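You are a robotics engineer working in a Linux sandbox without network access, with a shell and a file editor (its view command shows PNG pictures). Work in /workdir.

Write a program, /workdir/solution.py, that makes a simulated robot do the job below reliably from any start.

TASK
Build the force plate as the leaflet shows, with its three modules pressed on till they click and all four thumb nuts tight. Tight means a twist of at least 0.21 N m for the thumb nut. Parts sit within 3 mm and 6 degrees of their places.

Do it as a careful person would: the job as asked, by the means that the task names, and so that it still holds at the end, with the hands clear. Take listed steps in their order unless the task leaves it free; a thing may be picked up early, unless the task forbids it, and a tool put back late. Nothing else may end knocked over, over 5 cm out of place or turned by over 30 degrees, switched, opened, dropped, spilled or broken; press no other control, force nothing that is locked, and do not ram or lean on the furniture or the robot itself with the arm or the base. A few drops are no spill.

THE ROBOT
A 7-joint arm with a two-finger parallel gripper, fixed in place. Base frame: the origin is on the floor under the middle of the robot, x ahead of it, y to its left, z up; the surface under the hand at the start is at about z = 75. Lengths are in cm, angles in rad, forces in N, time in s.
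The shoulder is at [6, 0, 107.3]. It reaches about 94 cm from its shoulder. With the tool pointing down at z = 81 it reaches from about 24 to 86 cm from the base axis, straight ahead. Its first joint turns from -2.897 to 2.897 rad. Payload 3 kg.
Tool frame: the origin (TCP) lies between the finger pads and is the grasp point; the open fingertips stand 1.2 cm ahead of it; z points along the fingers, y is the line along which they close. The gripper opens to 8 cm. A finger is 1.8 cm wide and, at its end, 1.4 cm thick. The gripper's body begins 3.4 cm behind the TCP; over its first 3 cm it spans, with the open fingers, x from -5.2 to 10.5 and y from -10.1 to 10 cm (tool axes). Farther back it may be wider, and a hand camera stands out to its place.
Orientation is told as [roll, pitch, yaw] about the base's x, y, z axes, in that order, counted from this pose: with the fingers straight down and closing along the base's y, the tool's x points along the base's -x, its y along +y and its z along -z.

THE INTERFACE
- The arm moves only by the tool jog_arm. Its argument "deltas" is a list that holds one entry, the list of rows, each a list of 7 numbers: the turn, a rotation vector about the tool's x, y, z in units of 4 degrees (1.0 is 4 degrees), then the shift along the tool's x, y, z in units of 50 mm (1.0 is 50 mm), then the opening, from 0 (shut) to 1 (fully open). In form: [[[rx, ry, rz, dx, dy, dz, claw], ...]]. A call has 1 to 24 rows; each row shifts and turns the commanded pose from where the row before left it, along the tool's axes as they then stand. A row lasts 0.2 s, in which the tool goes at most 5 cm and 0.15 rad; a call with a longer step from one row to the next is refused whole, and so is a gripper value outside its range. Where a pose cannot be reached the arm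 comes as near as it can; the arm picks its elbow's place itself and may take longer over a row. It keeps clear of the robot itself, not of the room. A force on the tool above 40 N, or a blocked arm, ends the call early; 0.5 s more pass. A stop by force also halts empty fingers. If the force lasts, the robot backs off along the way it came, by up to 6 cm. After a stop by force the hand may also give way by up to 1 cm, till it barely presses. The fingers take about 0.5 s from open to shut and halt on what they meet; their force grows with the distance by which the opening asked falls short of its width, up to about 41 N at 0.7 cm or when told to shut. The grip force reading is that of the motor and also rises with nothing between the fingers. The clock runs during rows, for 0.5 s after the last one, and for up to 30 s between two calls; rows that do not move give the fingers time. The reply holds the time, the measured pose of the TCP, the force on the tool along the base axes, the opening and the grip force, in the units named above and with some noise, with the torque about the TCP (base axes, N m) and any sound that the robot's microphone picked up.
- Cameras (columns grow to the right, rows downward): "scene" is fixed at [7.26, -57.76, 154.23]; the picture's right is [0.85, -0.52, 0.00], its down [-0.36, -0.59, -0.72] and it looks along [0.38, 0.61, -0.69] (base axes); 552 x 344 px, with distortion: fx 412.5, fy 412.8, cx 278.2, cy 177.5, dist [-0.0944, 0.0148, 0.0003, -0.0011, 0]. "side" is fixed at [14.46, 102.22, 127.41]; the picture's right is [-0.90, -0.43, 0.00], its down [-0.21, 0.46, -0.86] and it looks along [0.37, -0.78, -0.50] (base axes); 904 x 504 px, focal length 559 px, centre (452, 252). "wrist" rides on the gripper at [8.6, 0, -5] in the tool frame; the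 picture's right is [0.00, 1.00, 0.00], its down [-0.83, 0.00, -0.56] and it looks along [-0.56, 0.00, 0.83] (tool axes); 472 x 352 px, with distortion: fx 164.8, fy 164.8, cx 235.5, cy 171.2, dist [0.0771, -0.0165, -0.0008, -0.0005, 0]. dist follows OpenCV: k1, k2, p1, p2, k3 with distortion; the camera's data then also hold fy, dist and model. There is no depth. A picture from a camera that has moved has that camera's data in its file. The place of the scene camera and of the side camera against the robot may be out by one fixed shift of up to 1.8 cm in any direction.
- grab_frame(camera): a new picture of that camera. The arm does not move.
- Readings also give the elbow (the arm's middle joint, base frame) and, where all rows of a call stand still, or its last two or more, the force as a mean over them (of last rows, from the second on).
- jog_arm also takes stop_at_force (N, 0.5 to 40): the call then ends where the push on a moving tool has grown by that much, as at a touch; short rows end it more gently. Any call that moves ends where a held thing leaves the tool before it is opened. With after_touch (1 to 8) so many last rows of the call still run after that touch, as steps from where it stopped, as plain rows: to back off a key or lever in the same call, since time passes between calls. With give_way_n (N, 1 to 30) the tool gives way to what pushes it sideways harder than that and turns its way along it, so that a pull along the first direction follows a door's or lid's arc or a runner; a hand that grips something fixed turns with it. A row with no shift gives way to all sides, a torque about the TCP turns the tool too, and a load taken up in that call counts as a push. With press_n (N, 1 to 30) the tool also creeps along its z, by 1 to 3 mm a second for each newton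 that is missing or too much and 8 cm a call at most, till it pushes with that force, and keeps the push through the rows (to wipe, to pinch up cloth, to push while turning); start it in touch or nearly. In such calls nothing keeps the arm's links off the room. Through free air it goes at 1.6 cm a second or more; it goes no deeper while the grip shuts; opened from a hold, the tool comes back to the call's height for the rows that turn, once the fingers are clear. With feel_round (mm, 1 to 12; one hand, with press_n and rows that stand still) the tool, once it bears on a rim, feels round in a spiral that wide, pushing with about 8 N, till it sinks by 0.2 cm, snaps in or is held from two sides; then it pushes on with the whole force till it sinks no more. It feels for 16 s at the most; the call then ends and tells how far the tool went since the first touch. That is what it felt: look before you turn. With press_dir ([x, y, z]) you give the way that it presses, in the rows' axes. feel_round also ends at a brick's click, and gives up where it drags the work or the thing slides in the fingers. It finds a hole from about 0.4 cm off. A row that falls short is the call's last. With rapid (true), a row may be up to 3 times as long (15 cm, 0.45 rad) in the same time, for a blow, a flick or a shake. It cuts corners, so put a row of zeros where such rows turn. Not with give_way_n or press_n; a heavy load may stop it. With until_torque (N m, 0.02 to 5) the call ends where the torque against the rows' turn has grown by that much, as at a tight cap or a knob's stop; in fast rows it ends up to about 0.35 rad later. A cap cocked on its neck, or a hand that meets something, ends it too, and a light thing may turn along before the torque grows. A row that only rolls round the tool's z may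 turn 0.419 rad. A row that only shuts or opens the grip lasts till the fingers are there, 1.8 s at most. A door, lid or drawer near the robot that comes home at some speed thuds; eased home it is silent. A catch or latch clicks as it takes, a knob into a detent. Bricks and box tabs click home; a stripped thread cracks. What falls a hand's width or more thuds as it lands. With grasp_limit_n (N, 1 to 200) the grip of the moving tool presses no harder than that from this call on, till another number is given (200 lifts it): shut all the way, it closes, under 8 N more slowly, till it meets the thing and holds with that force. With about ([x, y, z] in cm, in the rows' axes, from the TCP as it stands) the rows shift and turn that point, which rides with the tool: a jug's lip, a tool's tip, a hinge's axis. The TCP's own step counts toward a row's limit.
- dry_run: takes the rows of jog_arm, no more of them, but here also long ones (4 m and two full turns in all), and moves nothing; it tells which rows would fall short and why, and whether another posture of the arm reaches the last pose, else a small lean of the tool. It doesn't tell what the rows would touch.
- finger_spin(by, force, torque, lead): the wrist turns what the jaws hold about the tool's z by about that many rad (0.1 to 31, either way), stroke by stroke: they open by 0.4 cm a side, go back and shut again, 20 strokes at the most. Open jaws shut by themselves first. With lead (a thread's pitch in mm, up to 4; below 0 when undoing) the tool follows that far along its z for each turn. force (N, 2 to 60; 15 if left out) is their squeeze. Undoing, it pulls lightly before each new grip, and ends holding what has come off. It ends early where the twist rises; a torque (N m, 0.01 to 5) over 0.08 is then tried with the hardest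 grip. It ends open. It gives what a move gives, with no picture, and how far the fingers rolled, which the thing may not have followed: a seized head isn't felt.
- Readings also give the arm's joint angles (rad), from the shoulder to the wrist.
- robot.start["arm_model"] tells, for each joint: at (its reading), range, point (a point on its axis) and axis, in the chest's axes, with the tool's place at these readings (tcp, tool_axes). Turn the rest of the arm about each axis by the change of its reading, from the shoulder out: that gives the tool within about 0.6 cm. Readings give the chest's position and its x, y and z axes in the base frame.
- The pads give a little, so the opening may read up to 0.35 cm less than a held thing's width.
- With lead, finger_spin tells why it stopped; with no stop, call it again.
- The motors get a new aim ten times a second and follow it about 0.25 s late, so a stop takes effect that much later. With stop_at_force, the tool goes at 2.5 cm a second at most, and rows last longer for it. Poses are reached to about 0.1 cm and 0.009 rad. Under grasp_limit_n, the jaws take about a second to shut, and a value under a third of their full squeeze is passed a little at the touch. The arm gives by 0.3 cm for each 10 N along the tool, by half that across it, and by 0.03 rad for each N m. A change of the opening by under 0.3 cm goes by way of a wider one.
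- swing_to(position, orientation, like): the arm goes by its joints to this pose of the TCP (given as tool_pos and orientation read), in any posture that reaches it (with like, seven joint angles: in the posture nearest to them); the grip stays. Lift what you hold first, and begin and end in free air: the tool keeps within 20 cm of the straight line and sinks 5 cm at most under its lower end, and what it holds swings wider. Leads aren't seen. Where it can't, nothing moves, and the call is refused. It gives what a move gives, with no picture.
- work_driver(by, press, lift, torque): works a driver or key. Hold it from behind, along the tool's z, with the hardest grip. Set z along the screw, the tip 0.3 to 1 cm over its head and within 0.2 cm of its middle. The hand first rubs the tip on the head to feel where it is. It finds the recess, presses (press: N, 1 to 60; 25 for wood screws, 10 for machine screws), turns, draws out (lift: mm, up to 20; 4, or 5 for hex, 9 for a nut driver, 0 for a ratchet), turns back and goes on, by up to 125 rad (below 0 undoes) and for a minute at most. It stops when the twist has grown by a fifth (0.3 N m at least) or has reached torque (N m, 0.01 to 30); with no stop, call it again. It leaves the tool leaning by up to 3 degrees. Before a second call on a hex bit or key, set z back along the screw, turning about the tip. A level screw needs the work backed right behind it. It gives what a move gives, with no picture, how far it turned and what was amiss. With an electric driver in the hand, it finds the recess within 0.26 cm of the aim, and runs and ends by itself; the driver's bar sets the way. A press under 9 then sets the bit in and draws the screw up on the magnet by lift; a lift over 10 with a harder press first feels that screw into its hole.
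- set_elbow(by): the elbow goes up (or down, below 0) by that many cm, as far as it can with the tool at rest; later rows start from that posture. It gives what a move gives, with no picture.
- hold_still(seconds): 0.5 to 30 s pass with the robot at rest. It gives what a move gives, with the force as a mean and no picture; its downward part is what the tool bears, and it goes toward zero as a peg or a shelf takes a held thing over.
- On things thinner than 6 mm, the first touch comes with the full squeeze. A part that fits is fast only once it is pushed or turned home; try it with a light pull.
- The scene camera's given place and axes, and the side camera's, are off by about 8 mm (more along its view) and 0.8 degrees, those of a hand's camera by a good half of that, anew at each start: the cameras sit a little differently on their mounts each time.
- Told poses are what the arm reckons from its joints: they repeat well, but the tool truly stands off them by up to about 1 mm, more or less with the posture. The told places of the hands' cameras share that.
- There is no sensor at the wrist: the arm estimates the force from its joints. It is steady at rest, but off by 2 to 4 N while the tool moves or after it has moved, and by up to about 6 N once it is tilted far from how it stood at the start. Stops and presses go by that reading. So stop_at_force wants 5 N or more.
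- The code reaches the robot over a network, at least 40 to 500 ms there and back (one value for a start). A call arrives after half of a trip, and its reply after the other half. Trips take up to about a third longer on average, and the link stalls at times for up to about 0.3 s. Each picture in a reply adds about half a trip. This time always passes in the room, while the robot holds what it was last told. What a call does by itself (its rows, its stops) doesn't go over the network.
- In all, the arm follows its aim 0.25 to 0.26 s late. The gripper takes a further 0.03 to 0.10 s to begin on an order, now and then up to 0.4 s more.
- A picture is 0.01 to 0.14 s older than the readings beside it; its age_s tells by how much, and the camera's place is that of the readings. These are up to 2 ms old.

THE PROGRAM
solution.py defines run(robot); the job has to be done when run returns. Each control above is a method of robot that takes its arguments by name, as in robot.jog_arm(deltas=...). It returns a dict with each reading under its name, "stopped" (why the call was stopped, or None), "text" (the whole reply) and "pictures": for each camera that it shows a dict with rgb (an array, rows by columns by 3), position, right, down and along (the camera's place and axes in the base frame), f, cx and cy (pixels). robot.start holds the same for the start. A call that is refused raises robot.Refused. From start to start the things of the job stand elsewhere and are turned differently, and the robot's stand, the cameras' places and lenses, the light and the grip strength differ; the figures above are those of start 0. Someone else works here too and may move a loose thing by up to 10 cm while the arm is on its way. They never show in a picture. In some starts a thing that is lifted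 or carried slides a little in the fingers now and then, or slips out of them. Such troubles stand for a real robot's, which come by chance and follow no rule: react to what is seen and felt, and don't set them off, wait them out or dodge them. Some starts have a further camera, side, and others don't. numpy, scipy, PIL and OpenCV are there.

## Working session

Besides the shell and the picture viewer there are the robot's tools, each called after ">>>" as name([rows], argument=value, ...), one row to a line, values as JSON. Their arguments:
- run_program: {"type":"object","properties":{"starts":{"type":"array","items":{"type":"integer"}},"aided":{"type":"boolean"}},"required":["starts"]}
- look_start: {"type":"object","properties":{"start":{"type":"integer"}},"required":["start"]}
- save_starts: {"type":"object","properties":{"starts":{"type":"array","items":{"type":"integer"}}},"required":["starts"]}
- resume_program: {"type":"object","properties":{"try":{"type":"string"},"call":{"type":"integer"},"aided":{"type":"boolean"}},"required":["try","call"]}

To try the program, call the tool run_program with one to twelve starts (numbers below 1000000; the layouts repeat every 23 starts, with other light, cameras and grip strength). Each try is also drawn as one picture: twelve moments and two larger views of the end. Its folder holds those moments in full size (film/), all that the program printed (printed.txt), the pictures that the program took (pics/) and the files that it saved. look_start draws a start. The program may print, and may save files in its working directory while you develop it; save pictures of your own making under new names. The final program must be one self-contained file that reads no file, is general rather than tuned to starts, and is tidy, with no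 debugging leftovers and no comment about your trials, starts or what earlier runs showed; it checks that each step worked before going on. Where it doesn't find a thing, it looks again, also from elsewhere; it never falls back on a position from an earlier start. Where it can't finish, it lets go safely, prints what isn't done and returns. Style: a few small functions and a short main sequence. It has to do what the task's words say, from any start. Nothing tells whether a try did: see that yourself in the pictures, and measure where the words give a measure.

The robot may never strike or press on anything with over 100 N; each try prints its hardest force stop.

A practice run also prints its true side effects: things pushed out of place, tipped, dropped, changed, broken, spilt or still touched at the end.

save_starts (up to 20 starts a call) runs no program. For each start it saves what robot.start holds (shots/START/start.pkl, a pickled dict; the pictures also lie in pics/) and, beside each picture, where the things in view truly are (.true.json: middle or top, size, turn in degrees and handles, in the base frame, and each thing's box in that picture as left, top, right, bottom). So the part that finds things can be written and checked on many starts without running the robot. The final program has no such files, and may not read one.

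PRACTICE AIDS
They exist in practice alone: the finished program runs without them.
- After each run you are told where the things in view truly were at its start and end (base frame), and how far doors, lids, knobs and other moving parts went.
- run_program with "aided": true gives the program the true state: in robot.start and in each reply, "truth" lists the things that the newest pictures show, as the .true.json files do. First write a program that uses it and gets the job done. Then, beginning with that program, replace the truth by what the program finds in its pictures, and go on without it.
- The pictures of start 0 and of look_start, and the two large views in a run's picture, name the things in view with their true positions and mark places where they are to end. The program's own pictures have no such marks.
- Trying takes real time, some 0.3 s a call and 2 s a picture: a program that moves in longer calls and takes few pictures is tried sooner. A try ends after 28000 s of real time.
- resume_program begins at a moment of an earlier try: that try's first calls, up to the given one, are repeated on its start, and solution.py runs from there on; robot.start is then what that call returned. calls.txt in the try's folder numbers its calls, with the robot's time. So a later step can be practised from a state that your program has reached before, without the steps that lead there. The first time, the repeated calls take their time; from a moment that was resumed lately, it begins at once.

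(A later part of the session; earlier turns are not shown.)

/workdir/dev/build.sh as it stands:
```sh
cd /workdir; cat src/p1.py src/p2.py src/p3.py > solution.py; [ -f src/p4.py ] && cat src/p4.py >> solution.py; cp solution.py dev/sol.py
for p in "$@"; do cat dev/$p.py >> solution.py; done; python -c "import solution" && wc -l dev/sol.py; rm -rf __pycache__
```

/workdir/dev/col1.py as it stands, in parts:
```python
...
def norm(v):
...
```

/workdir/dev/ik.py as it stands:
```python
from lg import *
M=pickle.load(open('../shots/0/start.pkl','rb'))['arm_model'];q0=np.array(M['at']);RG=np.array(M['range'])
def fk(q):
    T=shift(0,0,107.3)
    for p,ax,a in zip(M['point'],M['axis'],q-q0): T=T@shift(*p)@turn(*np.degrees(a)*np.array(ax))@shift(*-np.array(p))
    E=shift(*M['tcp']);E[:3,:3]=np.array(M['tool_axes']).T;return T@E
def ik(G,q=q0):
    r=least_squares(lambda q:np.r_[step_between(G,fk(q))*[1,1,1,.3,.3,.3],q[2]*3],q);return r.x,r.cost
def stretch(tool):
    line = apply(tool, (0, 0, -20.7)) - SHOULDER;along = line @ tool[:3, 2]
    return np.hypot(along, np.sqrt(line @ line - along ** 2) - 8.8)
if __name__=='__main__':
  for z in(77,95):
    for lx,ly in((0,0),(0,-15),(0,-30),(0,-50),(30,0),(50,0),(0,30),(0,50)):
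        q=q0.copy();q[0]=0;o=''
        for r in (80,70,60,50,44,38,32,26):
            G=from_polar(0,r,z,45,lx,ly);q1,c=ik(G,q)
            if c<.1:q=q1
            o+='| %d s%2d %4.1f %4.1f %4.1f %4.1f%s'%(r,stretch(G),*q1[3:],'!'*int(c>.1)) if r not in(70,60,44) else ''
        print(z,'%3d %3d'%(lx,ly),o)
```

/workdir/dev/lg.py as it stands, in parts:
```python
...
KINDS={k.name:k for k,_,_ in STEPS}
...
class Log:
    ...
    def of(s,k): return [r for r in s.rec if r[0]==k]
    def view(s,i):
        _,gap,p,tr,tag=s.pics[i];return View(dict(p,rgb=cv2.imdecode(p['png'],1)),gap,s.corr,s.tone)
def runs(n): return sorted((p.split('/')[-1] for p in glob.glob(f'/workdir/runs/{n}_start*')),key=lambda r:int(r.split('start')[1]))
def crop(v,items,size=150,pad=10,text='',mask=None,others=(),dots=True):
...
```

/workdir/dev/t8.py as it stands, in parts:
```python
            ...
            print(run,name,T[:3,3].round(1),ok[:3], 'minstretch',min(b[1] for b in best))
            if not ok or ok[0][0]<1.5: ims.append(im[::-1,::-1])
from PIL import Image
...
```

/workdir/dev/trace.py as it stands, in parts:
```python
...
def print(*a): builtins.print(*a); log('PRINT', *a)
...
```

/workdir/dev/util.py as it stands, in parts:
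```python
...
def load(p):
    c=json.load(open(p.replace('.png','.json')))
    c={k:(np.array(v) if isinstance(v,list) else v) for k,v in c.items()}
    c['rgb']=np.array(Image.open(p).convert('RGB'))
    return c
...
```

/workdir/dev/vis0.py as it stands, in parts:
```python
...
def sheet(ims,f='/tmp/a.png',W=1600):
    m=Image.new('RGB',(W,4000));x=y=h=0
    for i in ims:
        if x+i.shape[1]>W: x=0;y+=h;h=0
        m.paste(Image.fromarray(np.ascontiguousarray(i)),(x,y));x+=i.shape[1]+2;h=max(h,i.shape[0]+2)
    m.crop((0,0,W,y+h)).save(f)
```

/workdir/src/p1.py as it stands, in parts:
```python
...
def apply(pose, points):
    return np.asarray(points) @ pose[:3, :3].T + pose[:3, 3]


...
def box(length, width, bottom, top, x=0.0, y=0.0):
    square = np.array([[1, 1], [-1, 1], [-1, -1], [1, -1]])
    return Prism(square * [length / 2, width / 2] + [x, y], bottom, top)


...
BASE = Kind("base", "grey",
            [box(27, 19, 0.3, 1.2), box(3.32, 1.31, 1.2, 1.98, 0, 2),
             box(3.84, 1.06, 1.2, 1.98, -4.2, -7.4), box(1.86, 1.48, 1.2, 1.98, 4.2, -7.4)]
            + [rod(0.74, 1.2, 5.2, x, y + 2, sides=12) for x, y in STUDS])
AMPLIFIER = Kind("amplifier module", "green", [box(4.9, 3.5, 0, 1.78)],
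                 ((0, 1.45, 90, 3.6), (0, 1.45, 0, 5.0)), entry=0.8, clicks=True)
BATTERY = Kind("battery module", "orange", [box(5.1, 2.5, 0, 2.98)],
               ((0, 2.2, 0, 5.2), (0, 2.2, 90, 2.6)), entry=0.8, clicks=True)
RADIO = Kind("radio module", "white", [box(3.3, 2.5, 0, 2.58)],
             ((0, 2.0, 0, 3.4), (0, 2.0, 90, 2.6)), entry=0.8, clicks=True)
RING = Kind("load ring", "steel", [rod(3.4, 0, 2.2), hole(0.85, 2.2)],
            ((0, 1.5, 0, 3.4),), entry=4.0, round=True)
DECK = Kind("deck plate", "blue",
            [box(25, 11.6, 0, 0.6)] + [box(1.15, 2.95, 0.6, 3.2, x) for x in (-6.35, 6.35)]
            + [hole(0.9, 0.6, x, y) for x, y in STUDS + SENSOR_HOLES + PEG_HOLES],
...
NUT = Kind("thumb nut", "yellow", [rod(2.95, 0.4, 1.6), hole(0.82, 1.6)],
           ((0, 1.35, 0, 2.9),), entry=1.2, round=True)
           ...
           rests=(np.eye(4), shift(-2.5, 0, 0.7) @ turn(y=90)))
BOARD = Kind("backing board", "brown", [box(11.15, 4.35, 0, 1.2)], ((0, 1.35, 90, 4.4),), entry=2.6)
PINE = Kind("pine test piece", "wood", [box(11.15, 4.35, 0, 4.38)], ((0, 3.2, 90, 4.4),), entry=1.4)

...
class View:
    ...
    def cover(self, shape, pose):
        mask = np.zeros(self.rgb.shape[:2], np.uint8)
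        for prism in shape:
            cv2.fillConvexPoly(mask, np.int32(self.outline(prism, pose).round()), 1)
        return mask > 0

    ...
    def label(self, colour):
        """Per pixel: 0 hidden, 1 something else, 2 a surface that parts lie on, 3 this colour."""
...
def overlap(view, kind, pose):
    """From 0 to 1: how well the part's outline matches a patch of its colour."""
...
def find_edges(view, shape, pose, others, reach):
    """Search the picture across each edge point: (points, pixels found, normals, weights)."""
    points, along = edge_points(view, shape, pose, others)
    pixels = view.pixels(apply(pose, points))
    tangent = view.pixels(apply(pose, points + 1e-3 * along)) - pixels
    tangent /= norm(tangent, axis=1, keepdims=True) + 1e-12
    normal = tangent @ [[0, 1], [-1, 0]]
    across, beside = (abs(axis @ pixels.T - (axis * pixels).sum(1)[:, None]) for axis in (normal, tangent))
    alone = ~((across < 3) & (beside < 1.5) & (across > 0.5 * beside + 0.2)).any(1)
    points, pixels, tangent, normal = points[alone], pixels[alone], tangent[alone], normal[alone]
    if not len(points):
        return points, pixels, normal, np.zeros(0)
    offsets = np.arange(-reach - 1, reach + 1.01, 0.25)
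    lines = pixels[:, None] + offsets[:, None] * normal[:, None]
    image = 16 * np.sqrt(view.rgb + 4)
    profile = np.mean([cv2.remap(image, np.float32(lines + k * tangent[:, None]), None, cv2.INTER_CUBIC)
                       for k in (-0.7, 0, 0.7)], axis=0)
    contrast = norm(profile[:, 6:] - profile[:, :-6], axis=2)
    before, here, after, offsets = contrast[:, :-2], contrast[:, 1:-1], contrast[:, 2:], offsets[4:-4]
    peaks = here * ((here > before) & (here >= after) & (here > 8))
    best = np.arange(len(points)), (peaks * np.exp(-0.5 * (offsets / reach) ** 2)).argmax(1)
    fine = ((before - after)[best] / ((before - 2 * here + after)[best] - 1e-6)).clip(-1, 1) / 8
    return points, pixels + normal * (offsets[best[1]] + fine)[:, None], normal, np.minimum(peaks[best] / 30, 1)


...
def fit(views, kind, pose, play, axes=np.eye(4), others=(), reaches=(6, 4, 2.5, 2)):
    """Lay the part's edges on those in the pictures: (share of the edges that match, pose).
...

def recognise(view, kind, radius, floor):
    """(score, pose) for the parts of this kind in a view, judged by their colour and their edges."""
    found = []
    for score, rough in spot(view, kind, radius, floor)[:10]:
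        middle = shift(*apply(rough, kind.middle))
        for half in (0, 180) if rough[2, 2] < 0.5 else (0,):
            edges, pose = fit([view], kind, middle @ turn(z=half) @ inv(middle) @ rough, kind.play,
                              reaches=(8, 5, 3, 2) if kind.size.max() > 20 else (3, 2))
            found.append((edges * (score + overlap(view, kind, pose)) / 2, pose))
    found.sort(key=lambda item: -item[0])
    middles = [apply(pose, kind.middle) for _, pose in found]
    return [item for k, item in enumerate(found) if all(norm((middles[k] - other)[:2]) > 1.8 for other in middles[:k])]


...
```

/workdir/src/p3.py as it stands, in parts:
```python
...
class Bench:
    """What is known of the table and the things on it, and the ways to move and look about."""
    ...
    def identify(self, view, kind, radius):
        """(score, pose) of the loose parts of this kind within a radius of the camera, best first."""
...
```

View /tmp/a.png

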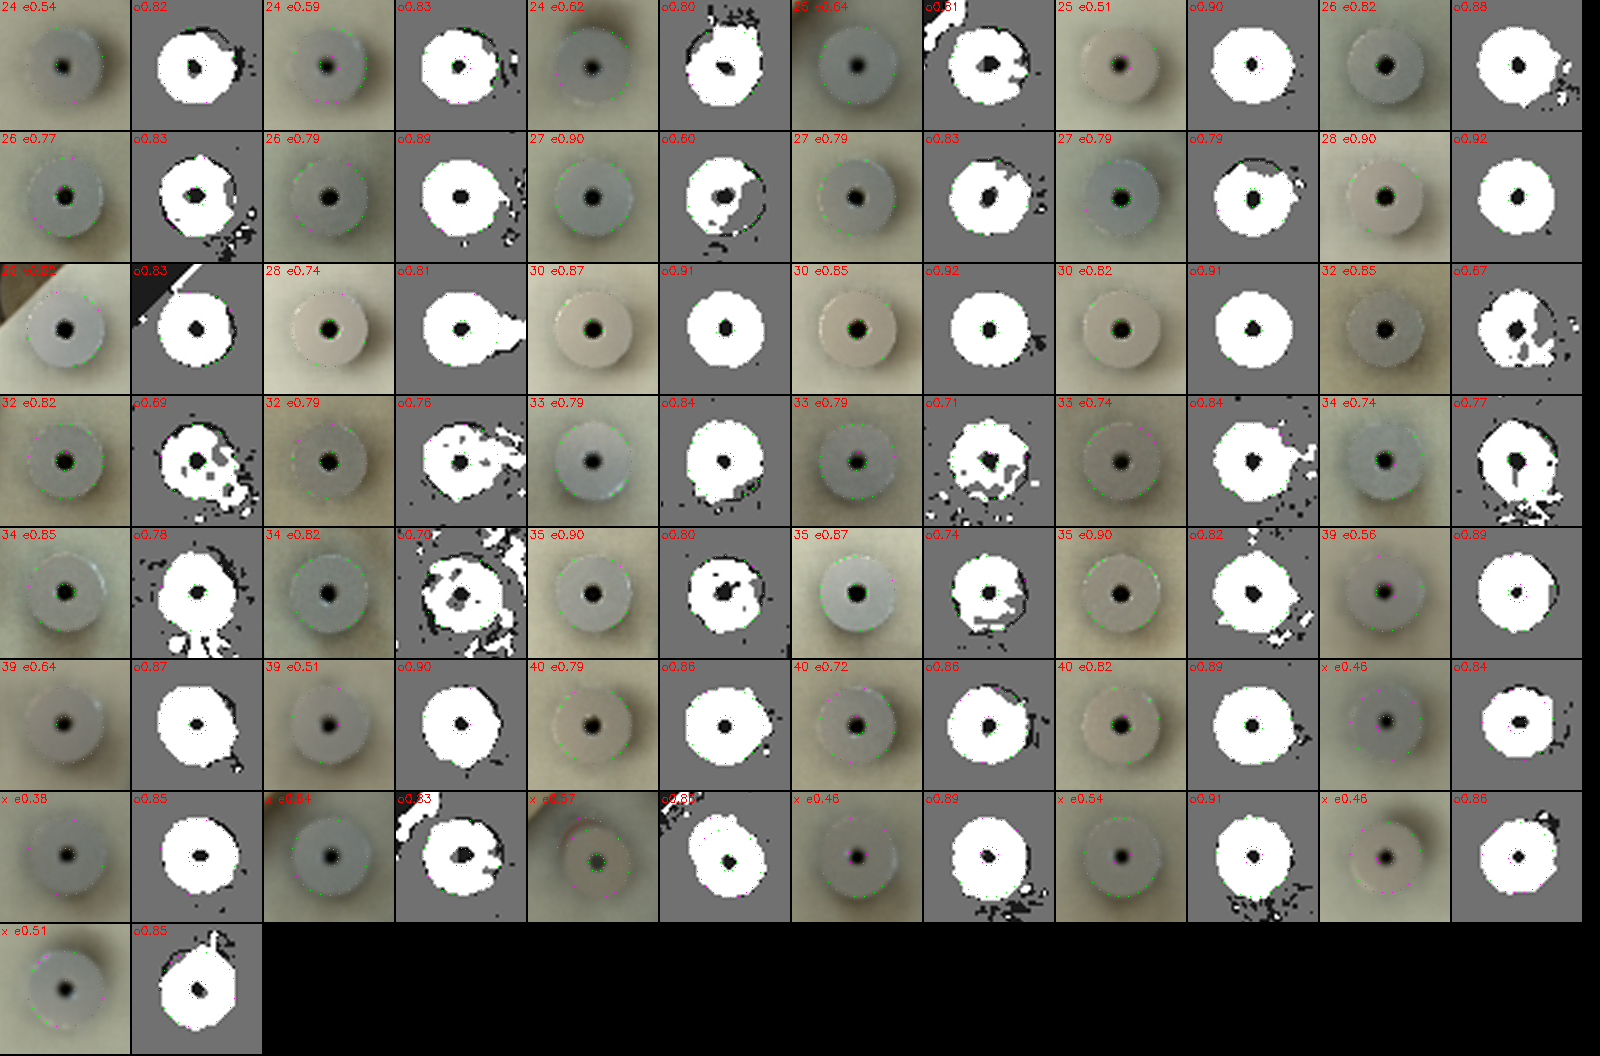

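```bash
cd /workdir/dev && sed -i 's/if not ok or ok\[0\]\[0\]<1.5: ims/ims/' t8.py && OMP_NUM_THREADS=1 python t8.py >/dev/null; python - <<'E'
import json
d=json.load(open('/workdir/shots/3/pics/000_scene.true.json'))
print(type(d), d.keys() if isinstance(d,dict) else '')
print(json.dumps(d)[:1500])
E
```

```text
<class 'dict'> dict_keys(['time_s', 'things'])
{"time_s": 0.0, "things": [{"name": "force plate base", "centre": [48.5, 43.7, 77.6], "size": [27.0, 19.0, 5.2], "yaw": -38.0, "tilt": 0, "foot_top_z": [75.0, 80.2], "box": [237, 113, 331, 183]}, {"name": "load ring", "centre": [40.9, 25.3, 76.1], "size": [3.4, 3.4, 2.2], "yaw": 77.0, "tilt": 0, "foot_top_z": [75.0, 77.2], "box": [238, 174, 250, 187]}, {"name": "load ring", "centre": [46.4, 19.8, 76.1], "size": [3.4, 3.4, 2.2], "yaw": -138.0, "tilt": 0, "foot_top_z": [75.0, 77.2], "box": [250, 191, 263, 205]}, {"name": "load ring", "centre": [85.8, 34.9, 76.1], "size": [3.4, 3.4, 2.2], "yaw": -107.0, "tilt": 0, "foot_top_z": [75.0, 77.2], "box": [387, 178, 401, 191]}, {"name": "load ring", "centre": [72.3, 7.4, 76.1], "size": [3.4, 3.4, 2.2], "yaw": 154.0, "tilt": 0, "foot_top_z": [75.0, 77.2], "box": [333, 246, 347, 262]}, {"name": "deck plate", "centre": [23.9, 71.9, 78.0], "size": [25.0, 11.6, 3.2], "yaw": -111.0, "tilt": 6, "foot_top_z": [75.0, 81.1], "box": [208, 66, 268, 111]}, {"name": "fence peg", "centre": [67.5, 22.3, 76.8], "size": [1.4, 1.4, 3.7], "yaw": -131.0, "tilt": 0, "foot_top_z": [75.0, 78.7], "box": [327, 198, 333, 209]}, {"name": "fence peg", "centre": [31.8, 27.2, 76.8], "size": [1.4, 1.4, 3.7], "yaw": 57.0, "tilt": 0, "foot_top_z": [75.0, 78.7], "box": [215, 164, 220, 174]}, {"name": "fence peg", "centre": [65.0, 47.2, 76.8], "size": [1.4, 1.4, 3.7], "yaw": 143.0, "tilt": 0, "foot_top_z": [75.0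, 78.7], "box": [330, 140, 335, 150]}, {"name": "fence peg",
```

View /tmp/a.png

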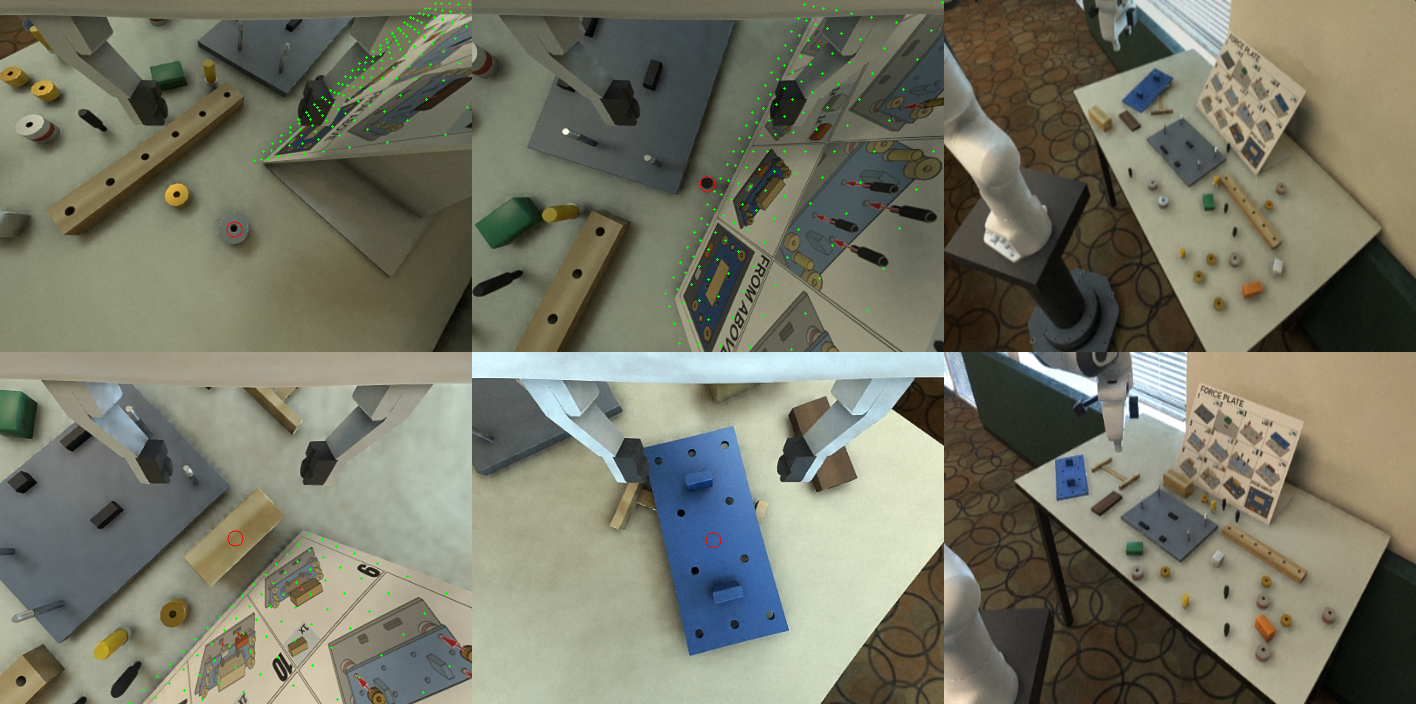

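```bash
cd /workdir && python - <<'E'
import re
p=open('src/p1.py').read()
p=p.replace("box(4.9, 3.5, 0, 1.78)","box(5, 3.6, 0, 1.8)").replace("box(5.1, 2.5, 0, 2.98)","box(5.2, 2.6, 0, 3)").replace("box(3.3, 2.5, 0, 2.58)","box(3.4, 2.6, 0, 2.6)")
p=p.replace("box(11.15, 4.35, 0, 1.2)","box(11.2, 4.4, 0, 1.2)").replace("box(11.15, 4.35, 0, 4.38)","box(11.2, 4.4, 0, 4.4)").replace("box(1.15, 2.95, 0.6, 3.2, x)","box(1.2, 3, 0.6, 3.2, x)")
p=p.replace('''    image = 16 * np.sqrt(view.rgb + 4)
    profile = np.mean([cv2.remap(image, np.float32(lines + k * tangent[:, None]), None, cv2.INTER_CUBIC)
                       for k in (-0.7, 0, 0.7)], axis=0)
    contrast = norm(profile[:, 6:] - profile[:, :-6], axis=2)
''','''    profile = np.mean([cv2.remap(view.rgb, np.float32(lines + k * tangent[:, None]), None, cv2.INTER_CUBIC)
                       for k in (-0.9, 0, 0.9)], axis=0).clip(4) ** 1.5
    change = profile[:, 6:] - profile[:, :-6]
    contrast = norm(1.8 * change - 0.8 * change.mean(2, keepdims=True), axis=2)
    contrast *= 5.3 / profile.mean((1, 2))[:, None] ** (2 / 3)
''')
p=p.replace('''def recognise(view, kind, radius, floor):
    """(score, pose) for the parts of this kind in a view, judged by their colour and their edges."""
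''','''def bore(view, kind, pose):
    """From 0 to 1: how clearly the middle of a ring's or nut's top is darker than the rest of it."""
    rim = kind.shape[1].corners
    pixels = np.float32([view.pixels(apply(pose, rim * (scale, scale, 1))) for scale in (0.3, 2.3)])
    inner, outer = np.median(cv2.remap(view.rgb, pixels, None, cv2.INTER_LINEAR).mean(2), axis=1) + 1
    return np.clip(2.2 * (1 - inner / outer), 0, 1)


def recognise(view, kind, radius, floor):
    """(score, pose) for the parts of this kind in a view, judged by their colour and their edges."""
''')
p=p.replace('''            found.append((edges * (score''','''            if kind in (RING, NUT):
                edges = (edges + 2 * bore(view, kind, pose)) / 3
            found.append((edges * (score''')
open('src/p1.py','w').write(p)
E
bash dev/build.sh; cd dev; cat > t9.py <<'E'
from lg import *
from multiprocessing import Pool
def one(run):
    L=Log(run);b=Bench.__new__(Bench);b.poses={BASE:L.base};b.built=[];b.leaflet=L.leaflet;b.top=L.of('plan')[-1][5]
    truth=[(r[2],apply(r[3],KINDS[r[2]].middle)) for r in L.of('plan')];out=[]
    for i,p in enumerate(L.pics):
        if p[4]=='' : continue
        if p[4]=='scan' and i>45: continue
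        v=L.view(i)
        for n,k in KINDS.items():
            if len(sys.argv)>1 and n.split()[0] not in sys.argv[1:]: continue
            for s,T in b.identify(v,k,18 if p[4]=='scan' else 9):
                m=apply(T,k.middle);near=[t for t,q in truth if norm((q-m)[:2])<1.5]
                out.append((run,i,n,s,T,n in near,near))
    return out
if __name__=='__main__':
    R=sum(Pool(2).map(one,runs('013')),[]);pickle.dump(R,open('/tmp/R.pkl','wb'))
    for n in KINDS:
        t=[r[3] for r in R if r[2]==n and r[5]];f=sorted([round(float(r[3]),2) for r in R if r[2]==n and not r[5]],reverse=True)
        if t: print(n,len(t),np.percentile(t,[0,5,15,50]).round(2),'false',len(f),f[:10])
E
time OMP_NUM_THREADS=1 python t9.py
```

```text
975 dev/sol.py
amplifier module 54 [0.66 0.69 0.74 0.83] false 0 []
load ring 251 [0.01 0.04 0.68 0.79] false 402 [0.87, 0.86, 0.83, 0.82, 0.82, 0.82, 0.81, 0.81, 0.8, 0.8]
deck plate 37 [0.31 0.37 0.48 0.92] false 9 [0.43, 0.37, 0.36, 0.32, 0.19, 0.18, 0.18, 0.14, 0.14]
thumb nut 214 [0.18 0.69 0.71 0.75] false 93 [0.11, 0.08, 0.08, 0.07, 0.07, 0.06, 0.06, 0.05, 0.05, 0.05]
vibration sensor 114 [0.07 0.62 0.68 0.75] false 271 [0.39, 0.39, 0.37, 0.37, 0.36, 0.35, 0.35, 0.35, 0.34, 0.34]
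fence peg 237 [0.09 0.51 0.54 0.61] false 610 [0.68, 0.63, 0.6, 0.59, 0.58, 0.58, 0.56, 0.54, 0.51, 0.5]
backing board 42 [0.38 0.4  0.45 0.85] false 24 [0.21, 0.18, 0.17, 0.17, 0.16, 0.16, 0.15, 0.15, 0.15, 0.15]
pine test piece 36 [0.35 0.67 0.77 0.85] false 163 [0.72, 0.64, 0.64, 0.63, 0.62, 0.61, 0.57, 0.54, 0.52, 0.52]
battery module 60 [0.46 0.67 0.71 0.77] false 3 [0.21, 0.2, 0.1]
radio module 67 [0.11 0.17 0.26 0.57] false 325 [0.36, 0.33, 0.31, 0.28, 0.25, 0.23, 0.21, 0.2, 0.2, 0.2]
real	2m9.879s
user	3m46.541s
sys	0m1.053s
```

View /tmp/a.png

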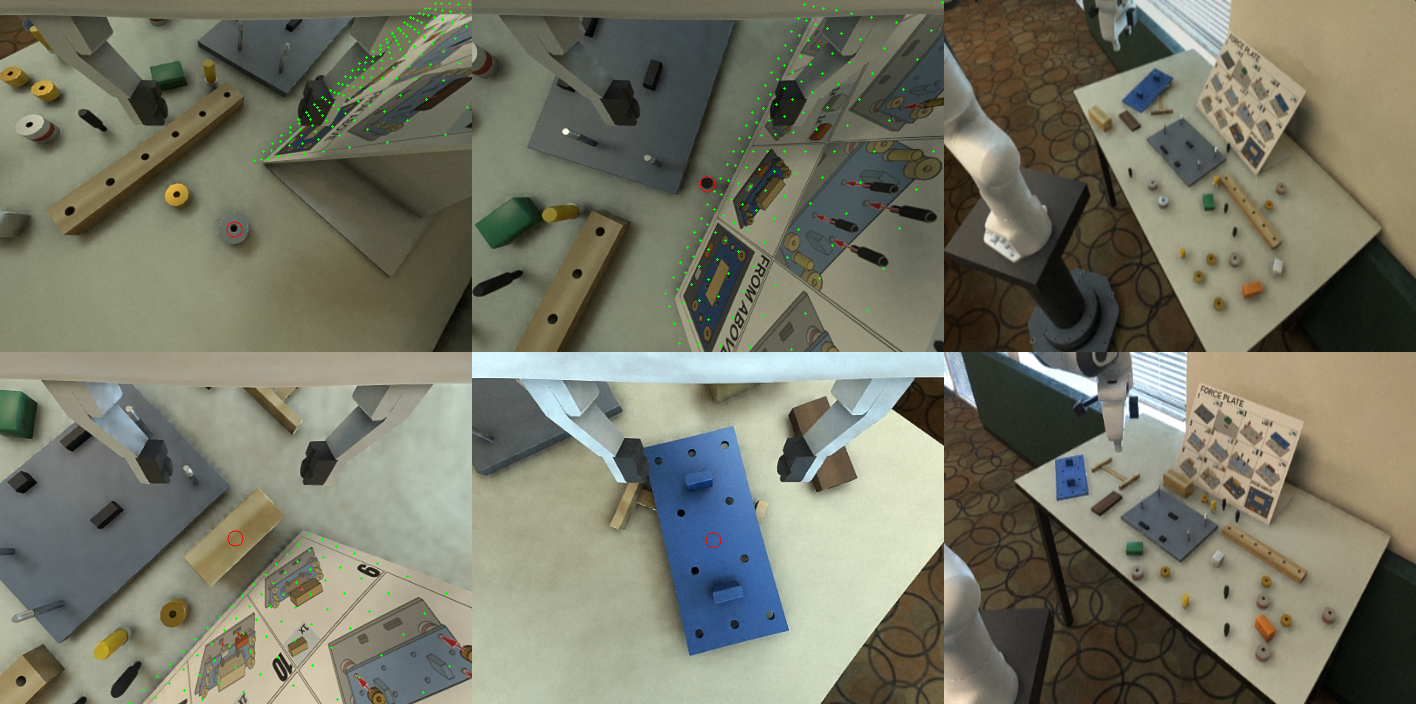

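```bash
cd /workdir/dev && sed -i 's/import inspect;print(inspect.signature(sheet));sheet(ims\[:96\],12)/sheet(ims[:96])/' t10.py && rm /tmp/a.png && OMP_NUM_THREADS=1 python t10.py
```

```text
72
```

View /tmp/a.png

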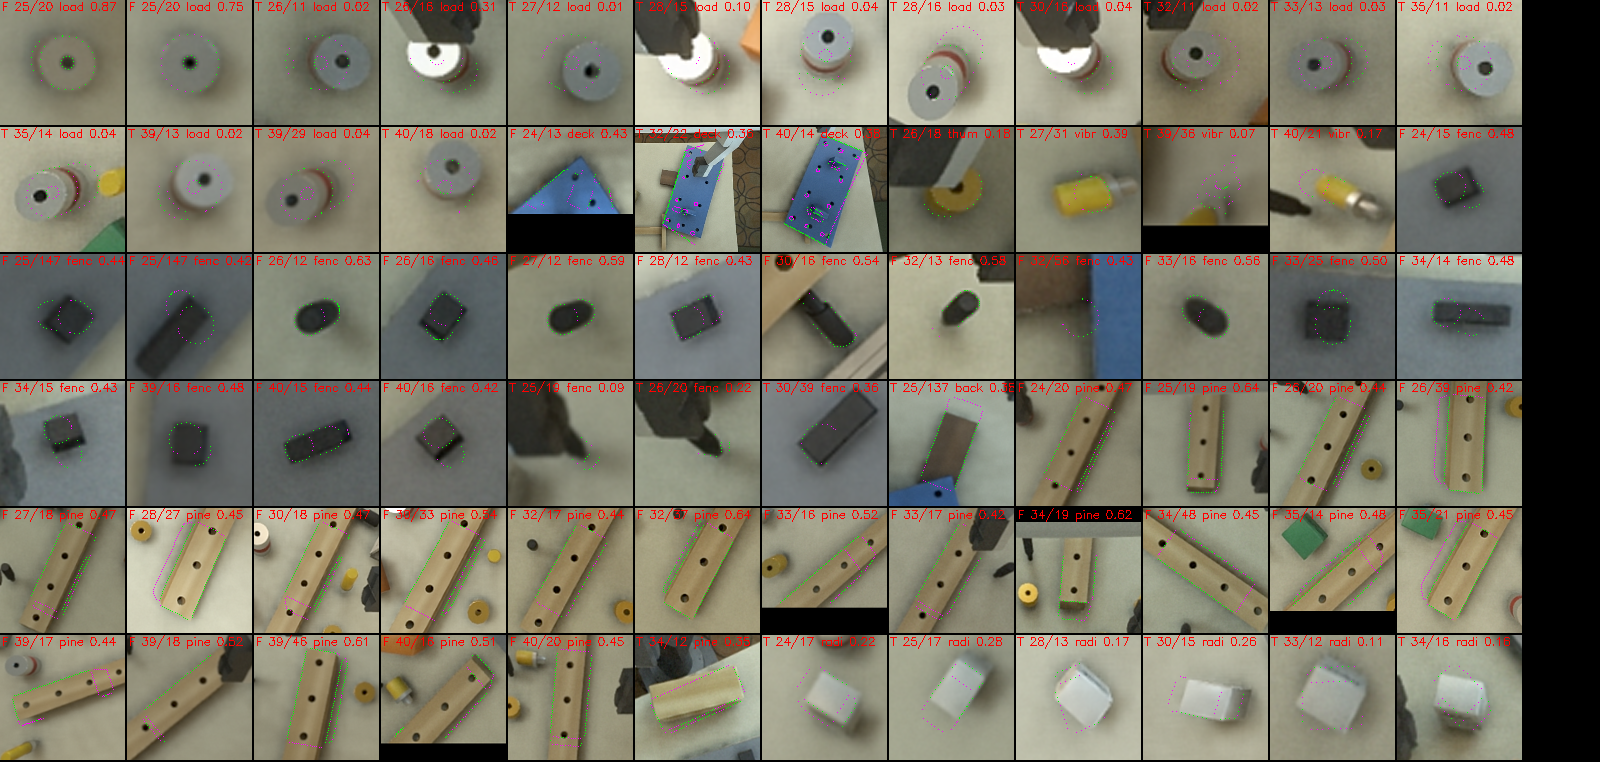

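```bash
cd /workdir/dev && cat > t11.py <<'E'
from lg import *
R=pickle.load(open('/tmp/R.pkl','rb'));Ls={};ims=[];best={}
for r in R:
    if r[2]=='radio module' and r[5] and r[3]>best.get((r[0],r[1]),(0,)*4)[3]: best[r[0],r[1]]=r
print(sorted(round(float(r[3]),2) for r in best.values()))
for run,i,n,s,T,ok,near in sorted(best.values(),key=lambda r:r[3])[:20]:
    L=Ls.get(run) or Log(run);Ls[run]=L;v=L.view(i);k=RADIO
    T0=[r[3] for r in L.of('plan') if r[2]==n][0];e,T0=fit([v],k,T0,k.play,reaches=(3,2))
    ims.append(crop(v,[(k,T0)],size=125,pad=14,text='%s/%d %.2f e%.2f'%(run[9:],i,s,e)))
    ims.append(crop(v,[(k,T0)],size=125,pad=14,mask=v.label('white')/3,dots=False,text='o%.2f'%overlap(v,k,T0)))
    m=cv2.erode(np.uint8(v.cover(k.shape,T0)),np.ones((5,5)))>0
    print(run[9:],i,[np.percentile(t[m],[10,50,90]).astype(float).round(2).tolist() for t in v.tones])
sheet(ims)
E
OMP_NUM_THREADS=1 python t11.py
```

```text
[0.11, 0.16, 0.17, 0.17, 0.19, 0.2, 0.2, 0.21, 0.22, 0.26, 0.26, 0.28, 0.32, 0.33, 0.33, 0.42, 0.42, 0.44, 0.45, 0.46, 0.46, 0.48, 0.49, 0.51, 0.53, 0.53, 0.53, 0.53, 0.56, 0.56, 0.56, 0.57, 0.57, 0.57, 0.57, 0.58, 0.59, 0.6, 0.6, 0.61, 0.62, 0.62, 0.63, 0.64, 0.64, 0.65, 0.65, 0.66, 0.66, 0.67, 0.67, 0.68, 0.69, 0.7, 0.7, 0.7, 0.71, 0.72, 0.72, 0.73, 0.73, 0.73, 0.73, 0.74, 0.76, 0.76, 0.76]
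33 12 [[-0.18, 0.07, 0.13], [-0.09, -0.05, -0.02], [0.1, 0.12, 0.15]]
34 16 [[-0.79, 0.05, 0.24], [-0.05, -0.02, 0.06], [-0.07, 0.1, 0.13]]
28 13 [[-0.03, 0.07, 0.14], [-0.07, -0.03, -0.01], [0.07, 0.1, 0.13]]
33 44 [[0.03, 0.1, 0.16], [-0.06, -0.04, -0.01], [0.08, 0.11, 0.14]]
28 43 [[0.05, 0.09, 0.16], [-0.06, -0.04, -0.01], [0.09, 0.1, 0.12]]
28 16 [[-0.58, 0.03, 0.13], [-0.05, -0.01, 0.03], [-0.05, 0.08, 0.11]]
28 44 [[0.03, 0.09, 0.15], [-0.05, -0.03, 0.0], [0.07, 0.1, 0.12]]
25 19 [[-0.78, 0.03, 0.15], [-0.05, -0.01, 0.05], [-0.06, 0.09, 0.13]]
24 17 [[-0.42, 0.06, 0.17], [-0.05, -0.02, 0.02], [0.0, 0.09, 0.12]]
25 160 [[0.06, 0.13, 0.19], [-0.06, -0.04, -0.01], [0.1, 0.12, 0.14]]
30 15 [[-0.64, 0.06, 0.18], [-0.04, -0.02, 0.01], [-0.01, 0.09, 0.11]]
25 17 [[-0.28, 0.09, 0.16], [-0.07, -0.05, -0.02], [0.1, 0.12, 0.14]]
25 43 [[-0.23, 0.1, 0.18], [-0.07, -0.04, -0.02], [0.1, 0.12, 0.15]]
25 44 [[-0.15, 0.09, 0.19], [-0.06, -0.02, 0.06], [-0.03, 0.09, 0.13]]
25 153 [[0.04, 0.12, 0.19], [-0.07, -0.04, -0.01], [0.1, 0.12, 0.14]]
35 31 [[-0.09, 0.05, 0.13], [-0.04, -0.02, -0.01], [0.08, 0.09, 0.11]]
35 10 [[-0.5, 0.07, 0.16], [-0.04, -0.01, 0.03], [-0.01, 0.09, 0.11]]
24 41 [[-0.41, 0.05, 0.13], [-0.06, -0.03, -0.0], [0.06, 0.11, 0.13]]
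32 16 [[-0.04, 0.12, 0.19], [-0.06, -0.03, -0.01], [0.09, 0.12, 0.14]]
24 11 [[-0.48, 0.06, 0.13], [-0.07, -0.04, -0.01], [0.07, 0.11, 0.13]]
```

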